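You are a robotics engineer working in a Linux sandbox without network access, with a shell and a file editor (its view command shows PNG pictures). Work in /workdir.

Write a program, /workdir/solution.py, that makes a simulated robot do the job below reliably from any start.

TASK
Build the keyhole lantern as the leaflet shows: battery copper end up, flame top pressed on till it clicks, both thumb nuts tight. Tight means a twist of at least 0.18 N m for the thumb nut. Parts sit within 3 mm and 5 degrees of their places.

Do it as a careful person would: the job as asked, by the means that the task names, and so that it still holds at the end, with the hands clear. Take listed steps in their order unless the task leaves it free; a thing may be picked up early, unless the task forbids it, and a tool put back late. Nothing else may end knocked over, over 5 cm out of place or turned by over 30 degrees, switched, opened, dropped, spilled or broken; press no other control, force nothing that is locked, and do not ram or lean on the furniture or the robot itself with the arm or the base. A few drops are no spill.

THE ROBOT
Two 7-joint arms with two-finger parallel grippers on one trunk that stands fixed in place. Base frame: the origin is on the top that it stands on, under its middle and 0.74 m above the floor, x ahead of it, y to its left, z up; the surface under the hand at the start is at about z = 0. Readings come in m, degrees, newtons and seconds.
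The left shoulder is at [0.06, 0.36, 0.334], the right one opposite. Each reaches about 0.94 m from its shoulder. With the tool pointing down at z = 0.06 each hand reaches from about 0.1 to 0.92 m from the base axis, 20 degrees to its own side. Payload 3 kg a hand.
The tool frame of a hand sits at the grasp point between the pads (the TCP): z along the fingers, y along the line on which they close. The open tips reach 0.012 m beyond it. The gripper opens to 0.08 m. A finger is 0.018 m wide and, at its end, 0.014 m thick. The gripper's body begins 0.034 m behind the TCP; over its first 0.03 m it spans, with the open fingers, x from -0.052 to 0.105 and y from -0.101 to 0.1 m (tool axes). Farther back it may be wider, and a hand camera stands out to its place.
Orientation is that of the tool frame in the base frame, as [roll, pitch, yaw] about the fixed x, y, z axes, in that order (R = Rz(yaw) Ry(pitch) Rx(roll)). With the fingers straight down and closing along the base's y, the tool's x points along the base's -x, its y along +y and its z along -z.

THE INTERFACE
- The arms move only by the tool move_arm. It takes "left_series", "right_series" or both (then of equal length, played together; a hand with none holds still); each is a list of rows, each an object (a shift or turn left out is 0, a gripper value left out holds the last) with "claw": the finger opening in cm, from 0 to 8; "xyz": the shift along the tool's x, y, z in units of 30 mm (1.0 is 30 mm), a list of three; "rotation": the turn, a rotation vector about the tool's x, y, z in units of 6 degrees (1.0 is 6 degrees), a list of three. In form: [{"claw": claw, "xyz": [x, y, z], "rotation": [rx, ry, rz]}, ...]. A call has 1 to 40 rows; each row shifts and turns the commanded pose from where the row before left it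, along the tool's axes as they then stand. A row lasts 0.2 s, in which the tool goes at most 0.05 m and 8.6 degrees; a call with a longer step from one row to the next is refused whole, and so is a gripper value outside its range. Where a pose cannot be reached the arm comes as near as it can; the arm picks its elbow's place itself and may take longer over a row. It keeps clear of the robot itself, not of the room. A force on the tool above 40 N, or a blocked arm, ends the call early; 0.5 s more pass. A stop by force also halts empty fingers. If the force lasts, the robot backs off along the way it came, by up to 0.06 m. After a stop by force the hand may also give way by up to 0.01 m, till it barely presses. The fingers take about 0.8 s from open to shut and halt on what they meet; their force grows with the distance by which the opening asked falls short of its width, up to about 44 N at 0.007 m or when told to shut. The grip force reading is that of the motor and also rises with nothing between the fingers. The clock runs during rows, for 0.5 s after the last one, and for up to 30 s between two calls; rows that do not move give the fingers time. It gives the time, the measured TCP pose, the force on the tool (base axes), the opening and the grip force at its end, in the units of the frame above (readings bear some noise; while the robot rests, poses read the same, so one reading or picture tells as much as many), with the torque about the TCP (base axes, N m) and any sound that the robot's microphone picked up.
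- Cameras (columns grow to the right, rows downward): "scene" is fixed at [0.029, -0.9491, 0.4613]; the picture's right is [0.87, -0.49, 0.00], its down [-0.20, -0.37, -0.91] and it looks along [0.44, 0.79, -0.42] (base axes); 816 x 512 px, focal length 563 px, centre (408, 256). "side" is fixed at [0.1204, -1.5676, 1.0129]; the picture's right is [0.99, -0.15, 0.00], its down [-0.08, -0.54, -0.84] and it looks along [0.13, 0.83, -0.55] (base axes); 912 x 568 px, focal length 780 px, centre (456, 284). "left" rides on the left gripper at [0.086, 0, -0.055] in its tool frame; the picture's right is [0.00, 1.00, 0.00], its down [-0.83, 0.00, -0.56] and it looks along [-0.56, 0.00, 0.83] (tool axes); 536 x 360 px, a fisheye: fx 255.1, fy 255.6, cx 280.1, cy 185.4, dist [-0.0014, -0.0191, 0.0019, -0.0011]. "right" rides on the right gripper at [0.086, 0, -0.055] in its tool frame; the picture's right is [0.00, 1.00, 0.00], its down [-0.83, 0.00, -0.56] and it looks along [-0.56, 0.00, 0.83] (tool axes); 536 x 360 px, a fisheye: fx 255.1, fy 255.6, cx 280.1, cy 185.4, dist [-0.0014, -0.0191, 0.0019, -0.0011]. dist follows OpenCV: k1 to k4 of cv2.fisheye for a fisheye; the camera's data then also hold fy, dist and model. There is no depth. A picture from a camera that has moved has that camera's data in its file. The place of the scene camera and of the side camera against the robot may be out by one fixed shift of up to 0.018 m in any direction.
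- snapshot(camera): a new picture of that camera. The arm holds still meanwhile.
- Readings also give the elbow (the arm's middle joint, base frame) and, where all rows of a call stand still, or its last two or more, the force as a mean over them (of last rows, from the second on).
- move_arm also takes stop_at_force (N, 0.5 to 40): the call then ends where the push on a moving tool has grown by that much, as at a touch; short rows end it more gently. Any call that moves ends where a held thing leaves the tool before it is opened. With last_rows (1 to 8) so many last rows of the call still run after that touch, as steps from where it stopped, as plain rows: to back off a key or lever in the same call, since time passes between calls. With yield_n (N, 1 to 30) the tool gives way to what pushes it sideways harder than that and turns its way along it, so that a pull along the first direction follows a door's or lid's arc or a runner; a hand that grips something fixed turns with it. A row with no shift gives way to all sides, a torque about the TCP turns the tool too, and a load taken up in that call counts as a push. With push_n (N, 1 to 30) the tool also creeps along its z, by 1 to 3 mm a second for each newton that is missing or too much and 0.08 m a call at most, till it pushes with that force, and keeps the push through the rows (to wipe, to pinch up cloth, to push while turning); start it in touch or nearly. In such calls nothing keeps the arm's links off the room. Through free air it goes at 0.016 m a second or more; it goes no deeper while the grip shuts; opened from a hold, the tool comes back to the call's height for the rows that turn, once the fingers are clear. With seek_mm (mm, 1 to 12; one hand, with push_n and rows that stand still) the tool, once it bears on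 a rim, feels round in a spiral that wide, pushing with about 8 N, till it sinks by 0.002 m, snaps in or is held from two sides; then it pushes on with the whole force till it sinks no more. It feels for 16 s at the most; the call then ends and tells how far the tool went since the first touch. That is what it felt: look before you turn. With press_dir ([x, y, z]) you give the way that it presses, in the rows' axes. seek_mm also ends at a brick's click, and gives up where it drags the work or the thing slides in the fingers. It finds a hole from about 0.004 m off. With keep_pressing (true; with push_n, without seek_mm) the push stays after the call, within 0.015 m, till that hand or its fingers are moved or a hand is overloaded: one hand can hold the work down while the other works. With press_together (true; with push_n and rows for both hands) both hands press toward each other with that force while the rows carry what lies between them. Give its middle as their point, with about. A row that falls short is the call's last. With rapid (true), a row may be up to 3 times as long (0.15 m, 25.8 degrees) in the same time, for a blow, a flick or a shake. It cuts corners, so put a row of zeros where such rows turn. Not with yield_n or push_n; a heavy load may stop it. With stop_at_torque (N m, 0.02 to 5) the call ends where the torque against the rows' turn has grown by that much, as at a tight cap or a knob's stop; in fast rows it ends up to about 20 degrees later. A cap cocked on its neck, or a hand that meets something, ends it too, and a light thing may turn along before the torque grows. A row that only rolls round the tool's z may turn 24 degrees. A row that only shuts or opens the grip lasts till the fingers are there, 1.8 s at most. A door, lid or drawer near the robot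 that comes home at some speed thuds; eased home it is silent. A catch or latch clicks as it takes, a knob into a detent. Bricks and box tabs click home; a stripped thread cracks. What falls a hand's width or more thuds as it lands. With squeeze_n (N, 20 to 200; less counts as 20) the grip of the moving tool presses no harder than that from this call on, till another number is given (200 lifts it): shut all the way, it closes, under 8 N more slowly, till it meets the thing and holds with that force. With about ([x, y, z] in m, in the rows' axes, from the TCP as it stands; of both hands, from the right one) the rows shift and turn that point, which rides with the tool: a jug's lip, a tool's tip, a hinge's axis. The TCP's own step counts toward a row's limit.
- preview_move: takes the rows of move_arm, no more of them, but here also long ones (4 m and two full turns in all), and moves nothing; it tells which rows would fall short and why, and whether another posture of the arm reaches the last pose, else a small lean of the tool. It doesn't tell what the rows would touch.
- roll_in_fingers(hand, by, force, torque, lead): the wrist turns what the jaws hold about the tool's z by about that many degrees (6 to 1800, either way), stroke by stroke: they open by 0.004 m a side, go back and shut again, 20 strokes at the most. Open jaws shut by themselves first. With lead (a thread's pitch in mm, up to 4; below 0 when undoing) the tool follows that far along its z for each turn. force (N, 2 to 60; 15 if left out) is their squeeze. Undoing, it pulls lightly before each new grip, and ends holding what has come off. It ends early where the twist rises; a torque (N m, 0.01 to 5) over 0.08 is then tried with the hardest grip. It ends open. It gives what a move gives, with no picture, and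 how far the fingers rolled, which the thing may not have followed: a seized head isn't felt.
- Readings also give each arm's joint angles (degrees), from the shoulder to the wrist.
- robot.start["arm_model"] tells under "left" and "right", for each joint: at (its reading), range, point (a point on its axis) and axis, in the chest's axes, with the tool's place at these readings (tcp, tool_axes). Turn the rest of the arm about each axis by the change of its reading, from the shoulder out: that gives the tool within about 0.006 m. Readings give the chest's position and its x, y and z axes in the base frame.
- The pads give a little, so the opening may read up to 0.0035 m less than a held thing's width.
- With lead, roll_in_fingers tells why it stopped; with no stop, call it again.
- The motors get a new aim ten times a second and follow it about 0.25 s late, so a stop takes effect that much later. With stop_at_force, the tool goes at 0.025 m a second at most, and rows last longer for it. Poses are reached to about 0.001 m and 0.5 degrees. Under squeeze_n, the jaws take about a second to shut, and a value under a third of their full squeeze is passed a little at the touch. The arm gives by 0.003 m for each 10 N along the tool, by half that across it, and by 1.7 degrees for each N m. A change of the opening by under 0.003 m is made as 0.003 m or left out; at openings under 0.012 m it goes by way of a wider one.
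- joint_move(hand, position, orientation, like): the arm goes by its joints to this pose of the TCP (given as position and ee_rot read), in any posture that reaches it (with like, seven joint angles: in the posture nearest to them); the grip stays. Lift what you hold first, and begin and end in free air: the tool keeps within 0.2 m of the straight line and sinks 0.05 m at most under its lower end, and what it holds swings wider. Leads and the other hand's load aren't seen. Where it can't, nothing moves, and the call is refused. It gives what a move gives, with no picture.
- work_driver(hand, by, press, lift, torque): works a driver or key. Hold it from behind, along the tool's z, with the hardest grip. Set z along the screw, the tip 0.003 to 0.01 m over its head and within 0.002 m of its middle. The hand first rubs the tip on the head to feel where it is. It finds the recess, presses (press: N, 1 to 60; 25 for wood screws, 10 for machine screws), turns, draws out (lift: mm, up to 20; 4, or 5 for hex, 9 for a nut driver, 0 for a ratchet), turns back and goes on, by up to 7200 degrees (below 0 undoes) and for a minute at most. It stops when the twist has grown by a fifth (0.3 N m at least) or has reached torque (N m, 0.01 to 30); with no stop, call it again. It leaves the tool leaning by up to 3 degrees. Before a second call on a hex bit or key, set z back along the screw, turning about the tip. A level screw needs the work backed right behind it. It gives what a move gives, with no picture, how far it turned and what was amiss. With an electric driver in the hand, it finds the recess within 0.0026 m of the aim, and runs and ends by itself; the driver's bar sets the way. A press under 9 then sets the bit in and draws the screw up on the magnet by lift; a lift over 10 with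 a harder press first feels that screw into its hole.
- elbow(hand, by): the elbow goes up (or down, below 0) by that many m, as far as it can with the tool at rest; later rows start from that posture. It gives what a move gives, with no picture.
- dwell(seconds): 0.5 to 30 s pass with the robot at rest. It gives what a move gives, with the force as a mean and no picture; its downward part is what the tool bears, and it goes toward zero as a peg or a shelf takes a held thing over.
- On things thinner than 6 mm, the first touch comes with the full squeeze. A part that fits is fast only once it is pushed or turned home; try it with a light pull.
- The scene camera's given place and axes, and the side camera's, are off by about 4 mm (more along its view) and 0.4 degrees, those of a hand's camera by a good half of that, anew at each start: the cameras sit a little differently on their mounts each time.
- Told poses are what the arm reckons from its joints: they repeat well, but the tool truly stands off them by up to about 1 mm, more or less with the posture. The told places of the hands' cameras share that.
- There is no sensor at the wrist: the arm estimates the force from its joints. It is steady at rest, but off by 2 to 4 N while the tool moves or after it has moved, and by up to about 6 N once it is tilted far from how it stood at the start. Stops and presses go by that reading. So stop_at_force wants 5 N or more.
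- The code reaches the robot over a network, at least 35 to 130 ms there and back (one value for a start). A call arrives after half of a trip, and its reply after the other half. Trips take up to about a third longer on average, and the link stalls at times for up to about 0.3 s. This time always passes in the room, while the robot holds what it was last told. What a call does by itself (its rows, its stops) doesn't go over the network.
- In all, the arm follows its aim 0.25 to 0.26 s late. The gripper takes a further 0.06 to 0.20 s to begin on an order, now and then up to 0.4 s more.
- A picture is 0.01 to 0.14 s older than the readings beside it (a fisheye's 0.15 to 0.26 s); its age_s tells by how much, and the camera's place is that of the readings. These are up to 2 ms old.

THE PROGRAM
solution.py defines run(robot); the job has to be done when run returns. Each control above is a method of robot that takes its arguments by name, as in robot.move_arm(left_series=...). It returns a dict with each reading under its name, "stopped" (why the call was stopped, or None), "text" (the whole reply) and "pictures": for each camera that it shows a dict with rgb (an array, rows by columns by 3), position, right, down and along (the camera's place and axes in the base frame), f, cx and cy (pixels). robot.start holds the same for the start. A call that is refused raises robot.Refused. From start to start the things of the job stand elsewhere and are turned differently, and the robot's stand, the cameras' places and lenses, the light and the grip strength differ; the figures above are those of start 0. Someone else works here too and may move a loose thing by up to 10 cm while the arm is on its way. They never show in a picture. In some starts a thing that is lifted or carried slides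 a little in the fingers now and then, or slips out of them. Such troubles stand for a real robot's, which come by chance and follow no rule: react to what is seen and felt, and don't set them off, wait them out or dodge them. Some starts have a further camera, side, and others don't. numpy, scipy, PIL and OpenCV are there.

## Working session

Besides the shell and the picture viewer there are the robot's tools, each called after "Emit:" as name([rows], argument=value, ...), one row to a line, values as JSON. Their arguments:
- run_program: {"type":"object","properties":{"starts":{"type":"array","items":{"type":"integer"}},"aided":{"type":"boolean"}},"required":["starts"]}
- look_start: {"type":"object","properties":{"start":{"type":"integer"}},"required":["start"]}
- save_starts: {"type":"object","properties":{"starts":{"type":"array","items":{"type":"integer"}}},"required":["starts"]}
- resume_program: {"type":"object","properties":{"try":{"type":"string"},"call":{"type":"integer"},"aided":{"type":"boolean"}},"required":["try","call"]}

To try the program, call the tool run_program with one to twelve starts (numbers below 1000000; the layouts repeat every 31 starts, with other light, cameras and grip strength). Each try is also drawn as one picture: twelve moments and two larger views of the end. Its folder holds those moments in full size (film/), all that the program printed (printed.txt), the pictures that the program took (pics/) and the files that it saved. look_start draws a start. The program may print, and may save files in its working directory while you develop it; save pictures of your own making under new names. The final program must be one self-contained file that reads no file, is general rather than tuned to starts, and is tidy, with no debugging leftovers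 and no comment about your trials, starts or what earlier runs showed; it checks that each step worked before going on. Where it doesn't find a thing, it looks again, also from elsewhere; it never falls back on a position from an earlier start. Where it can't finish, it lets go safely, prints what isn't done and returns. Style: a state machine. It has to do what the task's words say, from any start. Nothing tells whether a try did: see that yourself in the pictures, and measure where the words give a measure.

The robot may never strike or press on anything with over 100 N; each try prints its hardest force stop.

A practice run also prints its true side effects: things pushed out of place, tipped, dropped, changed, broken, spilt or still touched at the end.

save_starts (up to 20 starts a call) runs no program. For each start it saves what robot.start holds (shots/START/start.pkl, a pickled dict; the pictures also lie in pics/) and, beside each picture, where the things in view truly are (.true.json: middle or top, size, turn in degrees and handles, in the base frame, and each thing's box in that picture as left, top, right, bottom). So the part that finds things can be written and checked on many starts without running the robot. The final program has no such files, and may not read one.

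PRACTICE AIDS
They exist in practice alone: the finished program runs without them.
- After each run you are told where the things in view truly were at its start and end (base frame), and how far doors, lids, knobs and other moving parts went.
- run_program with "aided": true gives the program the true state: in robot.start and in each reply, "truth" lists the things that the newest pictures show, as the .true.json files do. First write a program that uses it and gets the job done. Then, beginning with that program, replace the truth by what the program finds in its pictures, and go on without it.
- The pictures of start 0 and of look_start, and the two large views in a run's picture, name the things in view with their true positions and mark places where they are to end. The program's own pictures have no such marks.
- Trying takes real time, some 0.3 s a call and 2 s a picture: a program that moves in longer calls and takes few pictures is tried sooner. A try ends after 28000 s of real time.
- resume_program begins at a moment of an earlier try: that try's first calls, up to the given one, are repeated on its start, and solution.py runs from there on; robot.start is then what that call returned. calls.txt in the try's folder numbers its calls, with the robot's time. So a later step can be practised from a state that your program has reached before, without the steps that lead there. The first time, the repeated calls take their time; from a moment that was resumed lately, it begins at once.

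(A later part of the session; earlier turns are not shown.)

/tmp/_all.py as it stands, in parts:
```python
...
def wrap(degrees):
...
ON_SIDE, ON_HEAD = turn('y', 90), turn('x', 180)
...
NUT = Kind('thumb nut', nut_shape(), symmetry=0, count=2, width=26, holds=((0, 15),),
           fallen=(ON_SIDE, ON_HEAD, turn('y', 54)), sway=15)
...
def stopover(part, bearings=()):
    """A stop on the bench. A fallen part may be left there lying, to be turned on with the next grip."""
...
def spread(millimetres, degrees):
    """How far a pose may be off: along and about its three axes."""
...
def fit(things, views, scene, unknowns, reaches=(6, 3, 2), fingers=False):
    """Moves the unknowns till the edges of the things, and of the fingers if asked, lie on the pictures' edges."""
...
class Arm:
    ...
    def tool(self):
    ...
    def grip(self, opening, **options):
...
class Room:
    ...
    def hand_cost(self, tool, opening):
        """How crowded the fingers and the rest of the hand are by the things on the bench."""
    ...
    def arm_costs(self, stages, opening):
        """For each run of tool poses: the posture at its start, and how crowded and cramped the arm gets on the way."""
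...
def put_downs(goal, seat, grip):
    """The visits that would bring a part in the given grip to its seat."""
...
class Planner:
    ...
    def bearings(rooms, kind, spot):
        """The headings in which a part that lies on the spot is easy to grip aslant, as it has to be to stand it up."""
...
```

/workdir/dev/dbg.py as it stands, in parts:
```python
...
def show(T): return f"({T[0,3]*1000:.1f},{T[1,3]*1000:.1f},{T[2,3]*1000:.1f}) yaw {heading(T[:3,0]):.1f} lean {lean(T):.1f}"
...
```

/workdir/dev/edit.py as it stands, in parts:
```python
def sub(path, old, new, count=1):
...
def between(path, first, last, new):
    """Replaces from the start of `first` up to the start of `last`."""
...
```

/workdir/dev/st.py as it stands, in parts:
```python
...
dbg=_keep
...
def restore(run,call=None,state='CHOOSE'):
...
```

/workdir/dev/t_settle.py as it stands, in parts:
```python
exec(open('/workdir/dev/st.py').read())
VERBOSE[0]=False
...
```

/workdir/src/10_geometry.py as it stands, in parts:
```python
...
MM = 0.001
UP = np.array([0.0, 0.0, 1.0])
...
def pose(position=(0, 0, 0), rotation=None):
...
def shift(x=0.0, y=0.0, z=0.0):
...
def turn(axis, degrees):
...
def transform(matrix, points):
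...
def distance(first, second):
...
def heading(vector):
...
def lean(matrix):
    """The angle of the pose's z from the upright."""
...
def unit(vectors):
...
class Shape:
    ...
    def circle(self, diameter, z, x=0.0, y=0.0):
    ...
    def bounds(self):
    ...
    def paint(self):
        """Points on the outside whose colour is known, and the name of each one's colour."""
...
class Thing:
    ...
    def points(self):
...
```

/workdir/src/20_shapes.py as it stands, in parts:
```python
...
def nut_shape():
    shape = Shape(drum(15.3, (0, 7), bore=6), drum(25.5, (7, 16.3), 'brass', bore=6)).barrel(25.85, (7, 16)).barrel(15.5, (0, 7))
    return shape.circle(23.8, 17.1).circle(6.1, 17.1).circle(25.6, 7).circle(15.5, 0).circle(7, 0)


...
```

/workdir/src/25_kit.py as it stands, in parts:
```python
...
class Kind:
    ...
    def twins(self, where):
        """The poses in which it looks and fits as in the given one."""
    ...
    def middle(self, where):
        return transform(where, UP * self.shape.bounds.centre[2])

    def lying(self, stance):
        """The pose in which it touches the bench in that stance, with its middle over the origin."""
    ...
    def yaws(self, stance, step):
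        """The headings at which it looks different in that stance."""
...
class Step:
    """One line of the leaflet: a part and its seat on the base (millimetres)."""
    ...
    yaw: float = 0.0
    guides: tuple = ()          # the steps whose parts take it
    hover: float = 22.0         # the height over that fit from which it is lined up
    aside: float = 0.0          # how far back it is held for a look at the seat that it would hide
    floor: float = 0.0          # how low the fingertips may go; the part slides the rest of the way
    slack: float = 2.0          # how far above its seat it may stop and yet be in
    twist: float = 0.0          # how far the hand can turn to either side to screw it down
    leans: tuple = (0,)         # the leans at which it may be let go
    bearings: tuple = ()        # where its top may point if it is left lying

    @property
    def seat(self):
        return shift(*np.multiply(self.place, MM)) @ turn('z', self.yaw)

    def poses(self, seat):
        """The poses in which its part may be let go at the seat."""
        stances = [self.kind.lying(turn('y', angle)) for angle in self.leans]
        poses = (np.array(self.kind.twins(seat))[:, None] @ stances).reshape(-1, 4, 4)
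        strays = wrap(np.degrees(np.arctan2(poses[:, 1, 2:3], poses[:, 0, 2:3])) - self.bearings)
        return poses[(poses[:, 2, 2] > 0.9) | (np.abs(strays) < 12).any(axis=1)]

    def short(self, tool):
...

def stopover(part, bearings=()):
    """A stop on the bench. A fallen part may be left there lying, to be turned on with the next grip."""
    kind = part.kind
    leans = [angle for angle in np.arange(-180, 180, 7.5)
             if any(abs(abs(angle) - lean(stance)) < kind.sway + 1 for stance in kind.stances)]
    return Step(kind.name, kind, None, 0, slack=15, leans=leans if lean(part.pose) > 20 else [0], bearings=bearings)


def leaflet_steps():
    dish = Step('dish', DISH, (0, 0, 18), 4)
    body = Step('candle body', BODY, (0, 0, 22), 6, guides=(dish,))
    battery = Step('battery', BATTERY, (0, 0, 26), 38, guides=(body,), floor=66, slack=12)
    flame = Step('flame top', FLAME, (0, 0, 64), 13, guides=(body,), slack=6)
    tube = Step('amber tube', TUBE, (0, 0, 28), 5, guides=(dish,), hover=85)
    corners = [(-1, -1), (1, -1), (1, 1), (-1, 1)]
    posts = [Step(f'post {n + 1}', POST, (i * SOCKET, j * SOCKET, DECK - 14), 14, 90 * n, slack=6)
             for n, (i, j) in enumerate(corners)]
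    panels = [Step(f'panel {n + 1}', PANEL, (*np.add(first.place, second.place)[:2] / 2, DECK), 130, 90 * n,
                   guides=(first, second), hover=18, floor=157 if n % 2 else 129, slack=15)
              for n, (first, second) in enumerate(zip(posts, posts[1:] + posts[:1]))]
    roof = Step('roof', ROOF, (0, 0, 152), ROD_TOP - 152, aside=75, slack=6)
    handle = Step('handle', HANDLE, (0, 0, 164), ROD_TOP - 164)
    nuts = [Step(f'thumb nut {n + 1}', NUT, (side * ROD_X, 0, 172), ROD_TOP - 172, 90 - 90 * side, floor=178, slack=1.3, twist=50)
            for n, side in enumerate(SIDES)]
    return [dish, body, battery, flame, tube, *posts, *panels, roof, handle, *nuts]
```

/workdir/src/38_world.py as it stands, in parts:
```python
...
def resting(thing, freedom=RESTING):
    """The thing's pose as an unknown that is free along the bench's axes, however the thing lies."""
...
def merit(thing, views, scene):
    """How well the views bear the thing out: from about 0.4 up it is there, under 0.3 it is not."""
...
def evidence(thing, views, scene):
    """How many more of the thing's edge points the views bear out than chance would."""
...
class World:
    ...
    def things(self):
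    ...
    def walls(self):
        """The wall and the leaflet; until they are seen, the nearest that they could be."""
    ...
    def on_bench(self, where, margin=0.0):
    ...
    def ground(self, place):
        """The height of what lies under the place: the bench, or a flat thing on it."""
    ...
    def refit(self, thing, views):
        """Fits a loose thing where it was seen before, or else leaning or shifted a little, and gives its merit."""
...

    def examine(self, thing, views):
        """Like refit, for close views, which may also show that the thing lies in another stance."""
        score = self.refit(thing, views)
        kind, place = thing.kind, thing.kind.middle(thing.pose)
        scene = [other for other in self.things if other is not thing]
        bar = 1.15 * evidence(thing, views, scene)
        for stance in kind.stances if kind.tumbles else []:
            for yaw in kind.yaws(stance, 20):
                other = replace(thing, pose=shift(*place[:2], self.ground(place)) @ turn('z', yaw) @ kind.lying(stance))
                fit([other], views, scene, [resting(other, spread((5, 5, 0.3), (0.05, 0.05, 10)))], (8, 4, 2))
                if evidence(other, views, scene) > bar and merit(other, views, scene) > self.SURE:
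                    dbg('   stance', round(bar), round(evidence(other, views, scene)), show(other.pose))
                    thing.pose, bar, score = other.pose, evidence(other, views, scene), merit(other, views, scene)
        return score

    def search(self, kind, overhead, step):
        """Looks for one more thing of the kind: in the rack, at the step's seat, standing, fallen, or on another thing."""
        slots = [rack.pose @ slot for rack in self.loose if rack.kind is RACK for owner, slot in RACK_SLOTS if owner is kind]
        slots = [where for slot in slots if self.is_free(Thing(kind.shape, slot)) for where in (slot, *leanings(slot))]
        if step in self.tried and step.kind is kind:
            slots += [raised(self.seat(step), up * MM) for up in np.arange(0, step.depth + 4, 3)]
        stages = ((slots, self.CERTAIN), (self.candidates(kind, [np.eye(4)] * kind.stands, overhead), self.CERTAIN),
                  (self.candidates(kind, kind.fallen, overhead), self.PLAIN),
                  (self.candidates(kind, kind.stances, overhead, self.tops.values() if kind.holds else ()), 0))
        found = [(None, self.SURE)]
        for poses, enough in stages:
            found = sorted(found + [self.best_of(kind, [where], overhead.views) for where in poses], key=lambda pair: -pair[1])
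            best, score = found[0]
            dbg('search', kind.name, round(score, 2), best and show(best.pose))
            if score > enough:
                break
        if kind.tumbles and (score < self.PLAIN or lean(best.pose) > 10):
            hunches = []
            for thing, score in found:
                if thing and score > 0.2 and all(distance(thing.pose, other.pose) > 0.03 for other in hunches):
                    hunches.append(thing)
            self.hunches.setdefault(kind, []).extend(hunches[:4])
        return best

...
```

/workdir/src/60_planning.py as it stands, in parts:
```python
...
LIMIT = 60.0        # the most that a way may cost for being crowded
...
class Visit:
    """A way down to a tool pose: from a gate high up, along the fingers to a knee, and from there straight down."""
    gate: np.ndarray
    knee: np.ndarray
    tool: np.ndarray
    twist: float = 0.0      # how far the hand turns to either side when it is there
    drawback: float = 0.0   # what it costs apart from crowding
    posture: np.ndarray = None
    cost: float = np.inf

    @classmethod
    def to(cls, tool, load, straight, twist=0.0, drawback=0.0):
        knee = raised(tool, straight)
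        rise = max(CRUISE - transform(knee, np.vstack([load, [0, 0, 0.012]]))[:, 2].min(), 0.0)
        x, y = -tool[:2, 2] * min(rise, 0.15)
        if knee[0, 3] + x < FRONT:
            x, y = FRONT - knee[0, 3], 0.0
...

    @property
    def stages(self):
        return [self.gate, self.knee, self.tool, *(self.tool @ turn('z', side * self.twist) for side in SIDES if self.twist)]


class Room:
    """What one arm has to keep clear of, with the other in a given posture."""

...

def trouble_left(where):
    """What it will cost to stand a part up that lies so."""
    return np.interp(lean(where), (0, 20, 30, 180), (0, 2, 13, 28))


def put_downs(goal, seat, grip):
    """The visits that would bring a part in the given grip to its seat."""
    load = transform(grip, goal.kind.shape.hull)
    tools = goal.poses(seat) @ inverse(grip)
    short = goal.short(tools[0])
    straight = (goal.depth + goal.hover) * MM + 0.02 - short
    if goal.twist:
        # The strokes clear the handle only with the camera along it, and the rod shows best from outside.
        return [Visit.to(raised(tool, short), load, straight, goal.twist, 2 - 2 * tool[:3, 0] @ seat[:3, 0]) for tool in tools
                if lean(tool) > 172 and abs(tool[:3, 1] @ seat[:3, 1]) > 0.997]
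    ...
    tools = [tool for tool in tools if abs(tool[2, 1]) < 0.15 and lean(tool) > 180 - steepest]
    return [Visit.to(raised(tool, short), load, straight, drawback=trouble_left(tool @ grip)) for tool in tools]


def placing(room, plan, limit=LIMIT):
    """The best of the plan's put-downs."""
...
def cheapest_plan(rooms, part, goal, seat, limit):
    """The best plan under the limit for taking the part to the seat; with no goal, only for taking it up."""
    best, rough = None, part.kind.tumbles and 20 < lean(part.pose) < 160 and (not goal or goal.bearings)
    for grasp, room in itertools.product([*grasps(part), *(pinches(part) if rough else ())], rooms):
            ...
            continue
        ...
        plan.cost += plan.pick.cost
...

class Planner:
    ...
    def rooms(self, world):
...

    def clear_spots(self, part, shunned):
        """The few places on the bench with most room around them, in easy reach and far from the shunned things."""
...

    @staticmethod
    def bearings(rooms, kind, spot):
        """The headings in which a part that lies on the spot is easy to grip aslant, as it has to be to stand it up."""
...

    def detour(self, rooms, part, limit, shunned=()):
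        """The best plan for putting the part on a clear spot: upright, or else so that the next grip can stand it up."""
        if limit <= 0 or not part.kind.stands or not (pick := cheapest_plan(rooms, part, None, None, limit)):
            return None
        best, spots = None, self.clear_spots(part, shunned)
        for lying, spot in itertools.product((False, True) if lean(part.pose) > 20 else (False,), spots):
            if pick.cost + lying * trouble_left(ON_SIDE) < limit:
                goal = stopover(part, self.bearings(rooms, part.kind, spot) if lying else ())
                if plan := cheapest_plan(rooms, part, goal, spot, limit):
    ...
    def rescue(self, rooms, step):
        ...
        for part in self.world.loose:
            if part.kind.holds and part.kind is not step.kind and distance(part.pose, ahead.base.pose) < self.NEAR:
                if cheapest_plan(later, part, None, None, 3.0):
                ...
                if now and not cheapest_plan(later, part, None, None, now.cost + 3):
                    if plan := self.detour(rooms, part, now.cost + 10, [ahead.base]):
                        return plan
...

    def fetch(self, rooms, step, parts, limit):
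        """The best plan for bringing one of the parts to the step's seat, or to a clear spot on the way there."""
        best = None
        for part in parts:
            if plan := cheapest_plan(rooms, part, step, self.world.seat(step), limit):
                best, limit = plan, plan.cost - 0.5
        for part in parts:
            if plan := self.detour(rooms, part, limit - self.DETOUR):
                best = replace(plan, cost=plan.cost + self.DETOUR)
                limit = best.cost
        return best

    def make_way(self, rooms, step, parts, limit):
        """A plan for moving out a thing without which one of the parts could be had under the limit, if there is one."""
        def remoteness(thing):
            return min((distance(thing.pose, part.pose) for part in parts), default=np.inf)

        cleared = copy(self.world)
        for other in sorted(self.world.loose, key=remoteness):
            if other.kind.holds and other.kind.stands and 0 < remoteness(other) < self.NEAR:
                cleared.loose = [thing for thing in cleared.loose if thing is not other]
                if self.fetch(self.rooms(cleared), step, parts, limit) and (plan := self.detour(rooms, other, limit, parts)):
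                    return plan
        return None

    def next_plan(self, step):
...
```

```bash
cd /workdir && cp -r src /tmp/src_039 && sed -n 253,280p src/10_geometry.py && cat > /tmp/e.py <<'EOF'
exec(open('/workdir/dev/edit.py').read())
sub('20_shapes.py','.circle(15.5, 0).circle(7, 0)','.circle(15.5, 0).circle(6.1, 0)')
sub('25_kit.py','''        return transform(where, UP * self.shape.bounds.centre[2])''','''        """The middle of what shows best of it."""
        heights = self.shape.paint[0][:, 2]
        return transform(where, UP * (heights.min() + heights.max()) / 2)''')
between('38_world.py','    def examine(','    def search(','''    def examine(self, thing, views):
        """Like refit, for close views, which may also show that the thing lies in another stance."""
        score, kind = self.refit(thing, views), thing.kind
        scene = [other for other in self.things if other is not thing]
        end_on = abs(unit(views[-1].pose[:3, 3] - kind.middle(thing.pose)) @ thing.pose[:3, 2]) > 0.9
        bar, place = (2 if end_on else 1.15) * evidence(thing, views, scene), np.full(3, np.inf)
        while kind.tumbles and np.linalg.norm((kind.middle(thing.pose) - place)[:2]) > 3 * MM:
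            place = kind.middle(thing.pose)
            for stance in kind.stances:
                for yaw in kind.yaws(stance, 20):
                    other = replace(thing, pose=shift(*place[:2], self.ground(place)) @ turn('z', yaw) @ kind.lying(stance))
                    fit([other], views, scene, [resting(other, spread((5, 5, 0.3), (0.05, 0.05, 10)))], (8, 4, 2))
                    if evidence(other, views, scene) > bar and merit(other, views, scene) > self.SURE:
                        dbg('   stance', round(bar), round(evidence(other, views, scene)), show(other.pose))
                        thing.pose, bar, score = other.pose, evidence(other, views, scene), merit(other, views, scene)
        return score

''')
between('60_planning.py','    def clear_spots(','    @staticmethod\n    def bearings','''    def clear_spots(self, part, shunned=()):
        """The places with most room around them, a few on each third of the bench, far from the shunned things."""
        others = np.vstack([thing.points() for thing in [*self.world.things, self.world.walls[1]] if thing is not part])
        spots = np.array(list(itertools.product(np.arange(0.18, 0.6, 0.02), np.arange(-0.58, 0.59, 0.02))))
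        reach = np.min([np.linalg.norm(spots - arm.chain.shoulder[:2], axis=1) for arm in self.arms], axis=0)
        spots = spots[(reach > 0.32) & [self.world.on_bench(shift(*spot), 0.14) for spot in spots]]
        spots = spots[[all(distance(shift(*spot), thing.pose) > self.NEAR for thing in shunned) for spot in spots]]
        room = cKDTree(others[:, :2]).query(spots)[0] - np.linalg.norm(part.shape.bounds.half[:2])
        room = np.minimum(room, 0.11) - 0.03 * np.linalg.norm(spots - part.pose[:2, 3], axis=1)
        chosen = []
        for spot in spots[np.argsort(-room)][:np.count_nonzero(room > 0)]:
            neighbours = [other for other in chosen if round(other[1] / 0.4) == round(spot[1] / 0.4)]
            if len(neighbours) < 3 and all(np.linalg.norm(spot - other) > 0.09 for other in neighbours):
                chosen.append(spot)
        return [shift(*spot) for spot in chosen]

''')
sub('60_planning.py','''    def detour(self, rooms, part, limit, shunned=()):
        """The best plan for putting the part on a clear spot: upright, or else so that the next grip can stand it up."""
        if limit <= 0 or not part.kind.stands or not (pick := cheapest_plan(rooms, part, None, None, limit)):
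            return None
        best, spots = None, self.clear_spots(part, shunned)
''','''    def detour(self, rooms, part, spots, limit):
        """The best plan for putting the part on one of the spots: upright, or else so that the next grip can stand it up."""
        best, pick = None, cheapest_plan(rooms, part, None, None, limit)
        if not pick:
            return None
''')
sub('60_planning.py','self.detour(rooms, part, now.cost + 10, [ahead.base])','self.detour(rooms, part, self.clear_spots(part, [ahead.base]), now.cost + 10)')
sub('60_planning.py','if part.kind.holds and part.kind is not step.kind and','if part.kind.movable and part.kind is not step.kind and')
sub('60_planning.py','''if other.kind.holds and other.kind.stands and 0 <''','''if other.kind.movable and 0 <''')
sub('60_planning.py','''                if self.fetch(self.rooms(cleared), step, parts, limit) and (plan := self.detour(rooms, other, limit, parts)):
                    return plan
''','''                if self.fetch(self.rooms(cleared), step, parts, limit):
                    if plan := self.detour(rooms, other, self.clear_spots(other, parts), limit):
                        return plan
''')
between('60_planning.py','    def fetch(','    def make_way','''    def fetch(self, rooms, step, parts, limit):
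        """The best plan for bringing one of the parts to the step's seat, or to a spot from which it gets there more easily."""
        best, seat = None, self.world.seat(step)
        for part in parts:
            if plan := cheapest_plan(rooms, part, step, seat, limit):
                best, limit = plan, plan.cost - 0.5
        for part in parts:
            if part.kind.movable and cheapest_plan(rooms, part, None, None, limit - self.DETOUR):
                onward, least = [], LIMIT
                for spot in self.clear_spots(part):
                    if plan := cheapest_plan(rooms, replace(part, pose=spot), step, seat, least + 3):
                        onward, least = [*onward, plan], min(least, plan.cost)
                spots = [plan.part.pose for plan in onward if plan.cost < least + 3]
                if plan := self.detour(rooms, part, spots, limit - self.DETOUR - (least if best and best.goal is step else 0)):
                    best = replace(plan, cost=plan.cost + self.DETOUR)
                    limit = best.cost
        return best

''')
sub('25_kit.py','''    @property
    def tumbles(self):''','''    @property
    def movable(self):
        """Whether it can be put aside."""
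        return self.stands and bool(self.holds)

    @property
    def tumbles(self):''')
EOF
python3 /tmp/e.py; cat > /tmp/a.py <<'EOF'
exec(open('/workdir/dev/st.py').read())
import time,sys
for run,call,kind in eval(sys.argv[1]):
    b=restore('runs/'+run,call); print('==',run,[(t.kind.name,show(t.pose)) for t in b.world.loose if t.kind is kind])
    step=next(s for s in b.steps if s.kind is kind and s not in b.world.built)
    for n in range(4):
        t=time.time(); p=b.planner.next_plan(step)
        if not p: print('none',round(time.time()-t)); break
        pl=placing(b.planner.rooms(b.world)[b.arms.index(p.arm)],p); new=pl.tool@p.grip
        print(round(time.time()-t),'s',p.goal.name,p.arm.side,show(p.pick.tool),p.widths,round(p.cost,1),'->',show(pl.tool),round(lean(new)))
        if p.goal is step: break
        k=p.part.kind; st=min(k.stances,key=lambda s:abs(lean(s)-lean(new))); p.part.pose=new if lean(new)<1 else shift(*k.middle(new)[:2])@turn('z',heading(new[:3,2]))@k.lying(st)
EOF
python3 /tmp/a.py "(('039_start2',120,NUT),('039_start2',185,NUT),('038_start6',423,NUT),('039_start14',174,NUT),('037_start2',650,NUT))"
```

```text
    @cached_property
    def paint(self):
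        """Points on the outside whose colour is known, and the name of each one's colour."""
        spacing = max(3 * MM, np.ptp(self.skin, axis=0).max() / 16)
        patches = [(solid.skin(spacing, 2.5 * MM), solid.colour) for solid in self.solids if solid.colour]
        return (np.vstack([np.zeros((0, 3)), *(points for points, _ in patches)]),
                np.array([name for points, name in patches for _ in points]))


@dataclass(eq=False)
class Thing:
    shape: Shape
    pose: np.ndarray
    kind: 'Kind' = None

    def hides(self, eye, points, grown):
        local = inverse(self.pose)
        eye, points = transform(local, eye), transform(local, points)
        hidden = self.shape.bounds.blocks(eye, points, grown)
        if hidden.any():
            hidden[hidden] = np.any([solid.blocks(eye, points[hidden], grown) for solid in self.shape.solids], axis=0)
        return hidden

    def points(self):
        return transform(self.pose, self.shape.skin)

    def gap(self, points):
        return self.shape.gap(transform(inverse(self.pose), points))
== 039_start2 [('thumb nut', '(275.4,-293.2,-0.2) yaw -0.0 lean 0.0')]
49 s thumb nut left (275.4,-293.2,16.8) yaw 75.0 lean 165.0 (26, 26) 10.3 -> (180.0,-40.0,16.9) yaw -7.5 lean 165.0 0
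11 s thumb nut 2 right (180.0,-40.0,15.0) yaw 0.0 lean 180.0 (26, 26) 5.5 -> (286.8,221.7,190.0) yaw -81.4 lean 180.0 0
== 039_start2 [('thumb nut', '(540.0,579.8,0.0) yaw 0.0 lean 0.0')]
49 s thumb nut left (540.0,579.8,17.0) yaw 150.0 lean 165.0 (26, 26) 9.9 -> (180.0,-40.0,16.9) yaw -7.5 lean 165.0 0
10 s thumb nut 2 right (180.0,-40.0,15.0) yaw 0.0 lean 180.0 (26, 26) 5.5 -> (286.8,221.7,190.0) yaw -81.4 lean 180.0 0
== 038_start6 [('thumb nut', '(244.4,-361.8,17.3) yaw -0.0 lean 180.0')]
29 s thumb nut right (244.4,-361.8,17.4) yaw 112.5 lean 135.0 (26, 26) 45.3 -> (439.2,-217.1,19.1) yaw 105.0 lean 150.0 165
36 s thumb nut right (440.0,-220.0,16.3) yaw 105.0 lean 135.0 (26, 26) 41.1 -> (378.5,-297.4,19.1) yaw 120.0 lean 150.0 165
39 s thumb nut left (380.0,-300.0,16.3) yaw -150.0 lean 135.0 (26, 26) 40.9 -> (582.4,498.2,19.1) yaw -37.5 lean 150.0 165
34 s thumb nut left (580.0,500.0,16.3) yaw -30.0 lean 135.0 (26, 26) 40.8 -> (582.1,497.9,19.1) yaw -45.0 lean 150.0 165
== 039_start14 [('thumb nut', '(314.9,-330.3,17.3) yaw -0.0 lean 180.0'), ('thumb nut', '(266.2,-207.8,16.8) yaw -0.0 lean 180.0')]
36 s thumb nut right (266.2,-207.8,16.9) yaw -52.5 lean 135.0 (26, 26) 35.2 -> (541.5,-431.2,16.5) yaw -82.5 lean 150.0 105
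25 s thumb nut right (539.6,-416.7,16.3) yaw -82.5 lean 135.0 (26, 26) 15.9 -> (540.0,-442.6,17.4) yaw -90.0 lean 150.0 15
10 s thumb nut 1 right (540.0,-440.0,15.0) yaw 157.5 lean 180.0 (26, 26) 0.4 -> (324.0,-69.5,190.0) yaw -79.9 lean 180.0 0
== 037_start2 [('thumb nut', '(275.6,-293.2,-0.5) yaw -0.0 lean 0.0')]
43 s thumb nut left (275.6,-293.2,16.5) yaw 82.5 lean 165.0 (26, 26) 9.8 -> (380.0,-300.0,16.9) yaw 30.0 lean 165.0 0
7 s thumb nut 2 right (380.0,-300.0,16.1) yaw 7.5 lean 172.5 (26, 26) 5.5 -> (286.7,221.8,191.1) yaw -81.4 lean 172.5 0
```

```bash
cd /workdir && cat > /tmp/b.py <<'EOF'
exec(open('/workdir/dev/st.py').read())
b=restore('runs/038_start6',423); step=next(s for s in b.steps if s.kind is NUT and s not in b.world.built)
part=next(t for t in b.world.loose if t.kind is NUT); part.pose=shift(0.44,-0.22)@NUT.lying(ON_HEAD)
print([len(a.barred) for a in b.arms], step.name)
rooms=b.planner.rooms(b.world)
for spot in b.planner.clear_spots(part):
    o=cheapest_plan(rooms,replace(part,pose=spot),step,b.world.seat(step),60)
    be=b.planner.bearings(rooms,NUT,spot); p=cheapest_plan(rooms,part,stopover(part,be),spot,80)
    print(show(spot),o and round(o.cost,1),len(be),p and round(p.cost,1))
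EOF
python3 /tmp/b.py
```

```text
[0, 0] thumb nut 2
(580.0,500.0,0.0) yaw 0.0 lean 0.0 0.5 4 35.3
(480.0,500.0,0.0) yaw 0.0 lean 0.0 0.8 5 35.2
(440.0,-220.0,0.0) yaw 0.0 lean 0.0 0.6 2 34.7
(380.0,500.0,0.0) yaw 0.0 lean 0.0 0.5 6 35.2
(420.0,-200.0,0.0) yaw 0.0 lean 0.0 0.7 0 None
(580.0,-280.0,0.0) yaw 0.0 lean 0.0 4.9 3 34.5
(380.0,-300.0,0.0) yaw 0.0 lean 0.0 0.4 5 33.1
(320.0,-160.0,0.0) yaw 0.0 lean 0.0 4.7 0 None
(480.0,100.0,0.0) yaw 0.0 lean 0.0 19.2 0 None
```

```bash
cd /workdir && cat > /tmp/b.py <<'EOF'
exec(open('/workdir/dev/st.py').read())
b=restore('runs/038_start6',423); step=next(s for s in b.steps if s.kind is NUT and s not in b.world.built)
part=next(t for t in b.world.loose if t.kind is NUT); part.pose=shift(0.44,-0.22)@NUT.lying(ON_HEAD)
rooms=b.planner.rooms(b.world)
spot=shift(0.38,-0.3)
be=b.planner.bearings(rooms,NUT,spot); print(be); goal=stopover(part,be); p=cheapest_plan(rooms,part,goal,spot,80)
room=rooms[b.arms.index(p.arm)]
for room in rooms:
  for v in put_downs(goal,spot,p.grip):
    if lean(v.tool@p.grip)<120:
        print(room.arm.side,show(v.tool),round(lean(v.tool@p.grip)),room.arm_costs(np.array([v.stages]),0.034)[1].round(1),round(room.hand_cost(v.tool,0.034),1))
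EOF
python3 /tmp/b.py | head -70
```

```text
[22.5, 270.0, 292.5, 315.0, 337.5]
left (369.1,-302.9,10.5) yaw -165.0 lean 120.0 75 [4028038.4] 250000.0
left (368.8,-303.0,11.7) yaw -165.0 lean 127.5 83 [4000015.3] 250000.0
left (368.7,-303.0,12.7) yaw -165.0 lean 135.0 90 [4000003.4] 250000.0
left (368.8,-303.0,14.8) yaw -165.0 lean 142.5 98 [4000001.2] 250000.0
left (369.1,-302.9,16.5) yaw -165.0 lean 150.0 105 [4000000.5] 250000.0
left (369.6,-304.3,10.5) yaw -157.5 lean 120.0 75 [1.000004e+12] 250000.0
left (369.3,-304.4,11.7) yaw -157.5 lean 127.5 83 [4000035.6] 250000.0
left (369.2,-304.5,12.7) yaw -157.5 lean 135.0 90 [4000006.] 250000.0
left (369.3,-304.4,14.8) yaw -157.5 lean 142.5 98 [4000002.2] 250000.0
left (369.6,-304.3,16.5) yaw -157.5 lean 150.0 105 [4000000.6] 250000.0
left (370.2,-305.7,10.5) yaw -150.0 lean 120.0 75 [inf] 250000.0
left (370.0,-305.8,11.7) yaw -150.0 lean 127.5 83 [inf] 250000.0
left (369.9,-305.8,12.7) yaw -150.0 lean 135.0 90 [4000049.1] 250000.0
left (370.0,-305.8,14.8) yaw -150.0 lean 142.5 98 [4000006.1] 250000.0
left (370.2,-305.7,16.5) yaw -150.0 lean 150.0 105 [4000001.1] 0.8
left (381.5,-288.8,10.5) yaw 82.5 lean 120.0 75 [1.9] 250000.0
left (381.5,-288.5,11.7) yaw 82.5 lean 127.5 83 [0.7] 250000.0
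left (381.5,-288.4,12.7) yaw 82.5 lean 135.0 90 [0.5] 250000.0
left (381.5,-288.5,14.8) yaw 82.5 lean 142.5 98 [0.9] 250000.0
left (381.5,-288.8,16.5) yaw 82.5 lean 150.0 105 [3.2] 168.3
left (380.0,-288.7,10.5) yaw 90.0 lean 120.0 75 [11.7] 250000.0
left (380.0,-288.4,11.7) yaw 90.0 lean 127.5 83 [1.2] 250000.0
left (380.0,-288.3,12.7) yaw 90.0 lean 135.0 90 [0.5] 250000.0
left (380.0,-288.4,14.8) yaw 90.0 lean 142.5 98 [0.6] 250000.0
left (380.0,-288.7,16.5) yaw 90.0 lean 150.0 105 [4.7] 3.2
left (378.5,-288.8,10.5) yaw 97.5 lean 120.0 75 [4000000.2] 250000.0
left (378.5,-288.5,11.7) yaw 97.5 lean 127.5 82 [21.8] 250000.0
left (378.5,-288.4,12.7) yaw 97.5 lean 135.0 90 [1.] 250000.0
left (378.5,-288.5,14.8) yaw 97.5 lean 142.5 98 [0.8] 250000.0
left (378.5,-288.8,16.5) yaw 97.5 lean 150.0 105 [9.3] 1.1
left (377.1,-289.1,10.5) yaw 105.0 lean 120.0 75 [4000002.2] 250000.0
left (377.0,-288.8,11.7) yaw 105.0 lean 127.5 83 [4000000.3] 250000.0
left (377.0,-288.7,12.8) yaw 105.0 lean 135.0 90 [1.7] 250000.0
left (377.0,-288.8,14.8) yaw 105.0 lean 142.5 98 [28.] 250000.0
left (377.1,-289.1,16.5) yaw 105.0 lean 150.0 105 [4000000.1] 0.6
left (375.7,-289.6,10.5) yaw 112.5 lean 120.0 75 [inf] 250000.0
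left (375.6,-289.3,11.7) yaw 112.5 lean 127.5 83 [inf] 250000.0
left (375.5,-289.2,12.7) yaw 112.5 lean 135.0 90 [4000002.] 250000.0
left (375.6,-289.3,14.8) yaw 112.5 lean 142.5 98 [4000000.3] 250000.0
left (375.7,-289.6,16.5) yaw 112.5 lean 150.0 105 [4000000.1] 213.2
left (374.3,-290.2,10.5) yaw 120.0 lean 120.0 75 [inf] 250000.0
left (374.2,-290.0,11.7) yaw 120.0 lean 127.5 83 [inf] 250000.0
left (374.2,-289.9,12.7) yaw 120.0 lean 135.0 90 [4000001.9] 250000.0
left (374.2,-290.0,14.8) yaw 120.0 lean 142.5 98 [4000000.3] 250000.0
left (374.3,-290.2,16.5) yaw 120.0 lean 150.0 105 [4000000.1] 250000.0
left (373.1,-291.0,10.5) yaw 127.5 lean 120.0 75 [inf] 250000.0
left (372.9,-290.8,11.7) yaw 127.5 lean 127.5 82 [inf] 250000.0
left (372.9,-290.7,12.7) yaw 127.5 lean 135.0 90 [inf] 250000.0
left (372.9,-290.8,14.8) yaw 127.5 lean 142.5 98 [4000000.3] 250000.0
left (373.1,-291.0,16.5) yaw 127.5 lean 150.0 105 [4000000.1] 250000.0
left (372.0,-292.0,10.5) yaw 135.0 lean 120.0 75 [inf] 250000.0
left (371.8,-291.8,11.7) yaw 135.0 lean 127.5 83 [inf] 250000.0
left (371.7,-291.7,12.7) yaw 135.0 lean 135.0 90 [inf] 250000.0
left (371.8,-291.8,14.8) yaw 135.0 lean 142.5 98 [4000000.2] 250000.0
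left (372.0,-292.0,16.5) yaw 135.0 lean 150.0 105 [4000000.1] 0.7
left (371.0,-293.1,10.5) yaw 142.5 lean 120.0 75 [inf] 250000.0
left (370.8,-292.9,11.7) yaw 142.5 lean 127.5 83 [inf] 250000.0
left (370.7,-292.9,12.7) yaw 142.5 lean 135.0 90 [inf] 250000.0
left (370.8,-292.9,14.8) yaw 142.5 lean 142.5 98 [4000000.2] 250000.0
left (371.0,-293.1,16.5) yaw 142.5 lean 150.0 105 [10.7] 0.8
left (370.2,-294.3,10.5) yaw 150.0 lean 120.0 75 [inf] 250000.0
left (370.0,-294.2,11.7) yaw 150.0 lean 127.5 83 [inf] 250000.0
left (369.9,-294.2,12.7) yaw 150.0 lean 135.0 90 [inf] 250000.0
left (370.0,-294.2,14.8) yaw 150.0 lean 142.5 98 [4000000.1] 250000.0
left (370.2,-294.3,16.5) yaw 150.0 lean 150.0 105 [4000000.] 1.4
left (369.6,-295.7,10.5) yaw 157.5 lean 120.0 75 [inf] 250000.0
left (369.3,-295.6,11.7) yaw 157.5 lean 127.5 83 [inf] 250000.0
left (369.2,-295.5,12.7) yaw 157.5 lean 135.0 90 [4000000.4] 250000.0
left (369.3,-295.6,14.8) yaw 157.5 lean 142.5 98 [4000000.1] 250000.0Exception ignored on flushing sys.stdout:
BrokenPipeError: [Errno 32] Broken pipe
```

```bash
cd /workdir && cat > /tmp/e.py <<'EOF'
exec(open('/workdir/dev/edit.py').read())
sub('25_kit.py','''    bearings: tuple = ()        # where its top may point if it is left lying''','''    bearings: tuple = ()        # where its top had best point if it is left lying''')
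sub('25_kit.py','''        poses = (np.array(self.kind.twins(seat))[:, None] @ stances).reshape(-1, 4, 4)
        strays = wrap(np.degrees(np.arctan2(poses[:, 1, 2:3], poses[:, 0, 2:3])) - self.bearings)
        return poses[(poses[:, 2, 2] > 0.9) | (np.abs(strays) < 12).any(axis=1)]
''','''        return (np.array(self.kind.twins(seat))[:, None] @ stances).reshape(-1, 4, 4)

    def drawback(self, where):
        """What it will cost to go on with a part that is let go in this pose."""
        astray = 30 < lean(where) < 150 and all(abs(wrap(heading(where[:3, 2]) - bearing)) > 12 for bearing in self.bearings)
        return trouble_left(where) + 10 * astray
''')
between('25_kit.py','def stopover','def leaflet_steps','''def trouble_left(where):
    """What it will cost to stand a part up that lies so."""
    return np.interp(lean(where), (0, 20, 30, 120, 150), (0, 2, 13, 20, 40))


def stopover(part, lying, bearings):
    """A stop on the bench. A fallen part may be left there lying, to be turned on with the next grip."""
    kind = part.kind
    leans = [angle for angle in np.arange(-180, 180, 7.5)
             if any(abs(abs(angle) - lean(stance)) < kind.sway + 1 for stance in (kind.fallen if lying else [np.eye(4)]))]
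    return Step(kind.name, kind, None, 0, slack=15, leans=leans if lean(part.pose) > 20 else [0], bearings=bearings)


''')
between('60_planning.py','def trouble_left','def put_downs','')
sub('60_planning.py','drawback=trouble_left(tool @ grip))','drawback=goal.drawback(tool @ grip))')
sub('60_planning.py','(not goal or goal.bearings)','(not goal or 0 not in goal.leans)')
sub('60_planning.py','stopover(part, self.bearings(rooms, part.kind, spot) if lying else ())','stopover(part, lying, self.bearings(rooms, part.kind, spot) if lying else ())')
EOF
python3 /tmp/e.py; python3 /tmp/a.py "(('038_start6',423,NUT),)" & python3 /tmp/a.py "(('039_start14',174,NUT),('039_start25',242,NUT))"; wait
```

```text
== 038_start6 [('thumb nut', '(244.4,-361.8,17.3) yaw -0.0 lean 180.0')]
40 s thumb nut right (244.4,-361.8,17.4) yaw 112.5 lean 135.0 (26, 26) 47.8 -> (450.9,-222.9,16.5) yaw -15.0 lean 150.0 105
35 s thumb nut left (443.9,-221.0,13.5) yaw 165.0 lean 180.0 (12, 26) 38.0 -> (583.9,498.9,13.8) yaw 165.0 lean 172.5 83
27 s thumb nut left (576.8,500.9,16.3) yaw -15.0 lean 135.0 (26, 26) 16.5 -> (577.5,500.7,17.4) yaw 165.0 lean 150.0 15
11 s thumb nut 2 left (580.0,500.0,16.1) yaw -157.5 lean 172.5 (26, 26) 0.8 -> (312.8,82.0,191.1) yaw 90.5 lean 172.5 0
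== 039_start14 [('thumb nut', '(314.9,-330.3,17.3) yaw -0.0 lean 180.0'), ('thumb nut', '(266.2,-207.8,16.8) yaw -0.0 lean 180.0')]
40 s thumb nut right (266.2,-207.8,16.9) yaw -52.5 lean 135.0 (26, 26) 33.5 -> (541.5,-431.2,16.5) yaw -82.5 lean 150.0 105
25 s thumb nut right (539.6,-416.7,16.3) yaw -82.5 lean 135.0 (26, 26) 15.9 -> (540.0,-442.6,17.4) yaw -90.0 lean 150.0 15
10 s thumb nut 1 right (540.0,-440.0,15.0) yaw 157.5 lean 180.0 (26, 26) 0.4 -> (324.0,-69.5,190.0) yaw -79.9 lean 180.0 0
== 039_start25 [('thumb nut', '(427.9,-499.6,16.6) yaw 0.0 lean 180.0'), ('thumb nut', '(548.1,-82.9,12.7) yaw -81.3 lean 90.0')]
30 s thumb nut right (427.9,-499.6,16.7) yaw 30.0 lean 135.0 (26, 26) 35.9 -> (317.1,-570.9,16.5) yaw -105.0 lean 150.0 105
23 s thumb nut right (320.9,-556.8,16.3) yaw -105.0 lean 135.0 (26, 26) 16.3 -> (319.3,-562.5,17.4) yaw -105.0 lean 150.0 15
5 s thumb nut 1 right (320.0,-560.0,16.1) yaw 142.5 lean 172.5 (26, 26) 0.7 -> (343.9,-131.6,191.1) yaw -81.3 lean 172.5 0
```

```bash
cd /workdir && awk -F'[][ ]' '$2>=296 && $2<=360' runs/039_start28/log.txt | grep -v route | cut -c1-200 | head -40; grep -E "TROUBLE|left the tool" runs/038_start21/log.txt | cut -c1-160; cat runs/038_start21/printed.txt | tail -3; ls runs/039_start28/film | head -20
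```

```text
[296 506s]    drift [-0.03  0.3  -0.19] [ 0.01 -0.02  0.02] []
[296 506s]    checked [ 0.01  0.44  0.   -0.03 -0.02 -0.05] 0.66 TRUE-est [-0.2  0.2  0.3] yaw -0.0 tilt 0 z [0.008, 0.152]
[297 509s] CHOOSE post
[297 509s] plan handle left (408.3,166.4,50.4) yaw 105.6 lean 165.0 1.6
[297 509s] APPROACH handle
[303 521s]    located [ 0.49  0.02  0.06 -0.    0.   -0.03] 0.77 TRUE-est [-0.5  0.  -0.5] yaw 180.4 tilt 0 z [0.0, 0.054]
[303 521s] GRASP handle
[307 526s]    located [ 0.13 -0.05 -0.18 -0.    0.01  0.08] 0.73 TRUE-est [-0.5  0.2 -0.3] yaw 180.3 tilt 0 z [0.0, 0.054]
[309 528s]    width 0.0221 28.5 [ 0.8 -2.8  3.2]
[311 529s]    gripped [ 0.05 -0.46 -0.37 -0.16  0.09  0.11] TRUE-est [-0.8  0.1 -0.2] yaw 180.3 tilt 1 z [0.0, 0.054]
[312 531s]    stopped: stopped in row 9 (left hand): the held thing left the tool; the commanded pose is now the measured one
[312 531s] TROUBLE stopped in row 9 (left hand): the held thing left the tool; the commanded pose is now the measured one
[312 531s] RECOVER handle
[314 533s] SURVEY 
[314 533s] lookouts [ True  True  True  True  True]
[332 558s] lookouts [ True  True  True  True  True]
[348 576s]    leaning 0.54 0.54 (316.6,509.1,12.6) yaw -83.7 lean 0.1
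[348 576s]    leaning 0.54 0.54 (316.8,509.1,12.7) yaw -83.8 lean 0.2
[348 576s] merits [('rack', np.float64(0.81)), ('panel', np.float64(0.75)), ('panel', np.float64(0.74)), ('panel', np.float64(0.7)), ('panel', np.float64(0.65)), ('post', np.float64(0.61)), ('post', n
[348 576s] search handle 0.4 None
[348 576s] search handle 0.4 None
[348 576s] search handle 0.4 None
[348 576s] search handle 0.4 None
[348 576s] search post 0.54 (316.5,509.2,12.4) yaw -83.6 lean 0.0
[348 576s] search post 0.54 (316.5,509.2,12.4) yaw -83.6 lean 0.0
[348 576s] search post 0.54 (316.5,509.2,12.4) yaw -83.6 lean 0.0
[348 576s] search post 0.54 (316.5,509.2,12.4) yaw -83.6 lean 0.0
[348 576s] stock [('base', '(295.8,153.6,-0.4) yaw 95.1 lean 0.1'), ('post', '(346.3,110.9,7.6) yaw 95.0 lean 0.1'), ('rack', '(365.6,430.0,0.3) yaw -83.6 lean 0.0'), ('panel', '(392.2,378.0,8.4) yaw 
[348 576s] mounts [array([ 0.77,  0.68, -0.24,  0.13, -0.09, -0.1 ]), array([ 0.28, -0.07,  5.55,  0.07,  0.07, -0.14])]
[348 576s] CHOOSE 
[348 576s] plan post 2 left (402.5,458.3,143.2) yaw -85.8 lean 172.5 1.0
[348 576s] APPROACH post
[356 620s]    leaning 0.49 0.49 (402.9,458.3,12.2) yaw -85.5 lean 0.0
[356 620s]    leaning 0.49 0.49 (402.8,458.3,12.5) yaw -85.5 lean 0.1
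[356 620s]    located [ 0.15  0.39  0.18 -0.   -0.    0.27] 0.49 TRUE-est [ 0.1 -0.2 -0.4] yaw 0.6 tilt 0 z [0.012, 0.156]
[356 620s] GRASP post
[360 624s]    leaning 0.52 0.52 (403.0,458.2,12.3) yaw -85.2 lean 0.0
[360 624s]    leaning 0.52 0.52 (403.0,458.1,12.2) yaw -85.1 lean 0.1
[360 624s]    located [ 0.07  0.13 -0.04 -0.   -0.    0.51] 0.52 TRUE-est [ 0.  -0.2 -0.4] yaw 0.1 tilt 0 z [0.012, 0.156]
[172 298s] TROUBLE the flame top is not where it was
[259 434s]    stopped: stopped in row 6 (left hand): the held thing left the tool; the commanded pose is now the measured one
[259 434s] TROUBLE stopped in row 6 (left hand): the held thing left the tool; the commanded pose is now the measured one
[349 574s] TROUBLE DROPPED ON PURPOSE
[403 651s] TROUBLE DROPPED ON PURPOSE
[663 1024s]    stopped: stopped in row 4 (right hand): the held thing left the tool; the commanded pose is now the measured one
[663 1024s] TROUBLE stopped in row 4 (right hand): the held thing left the tool; the commanded pose is now the measured one
[748 1145s]    stopped: stopped in row 4 (left hand): the held thing left the tool; the commanded pose is now the measured one
[748 1145s] TROUBLE stopped in row 4 (left hand): the held thing left the tool; the commanded pose is now the measured one
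[828 1261s] TROUBLE DROPPED ON PURPOSE
grasp: stopped in row 4 (left hand): the held thing left the tool; the commanded pose is now the measured one
grasp: DROPPED ON PURPOSE
The lantern is built.
00_0s.png
01_24s.png
02_50s.png
03_102s.png
04_127s.png
05_179s.png
06_210s.png
07_290s.png
08_391s.png
09_518s.png
10_640s.png
11_776s.png
```

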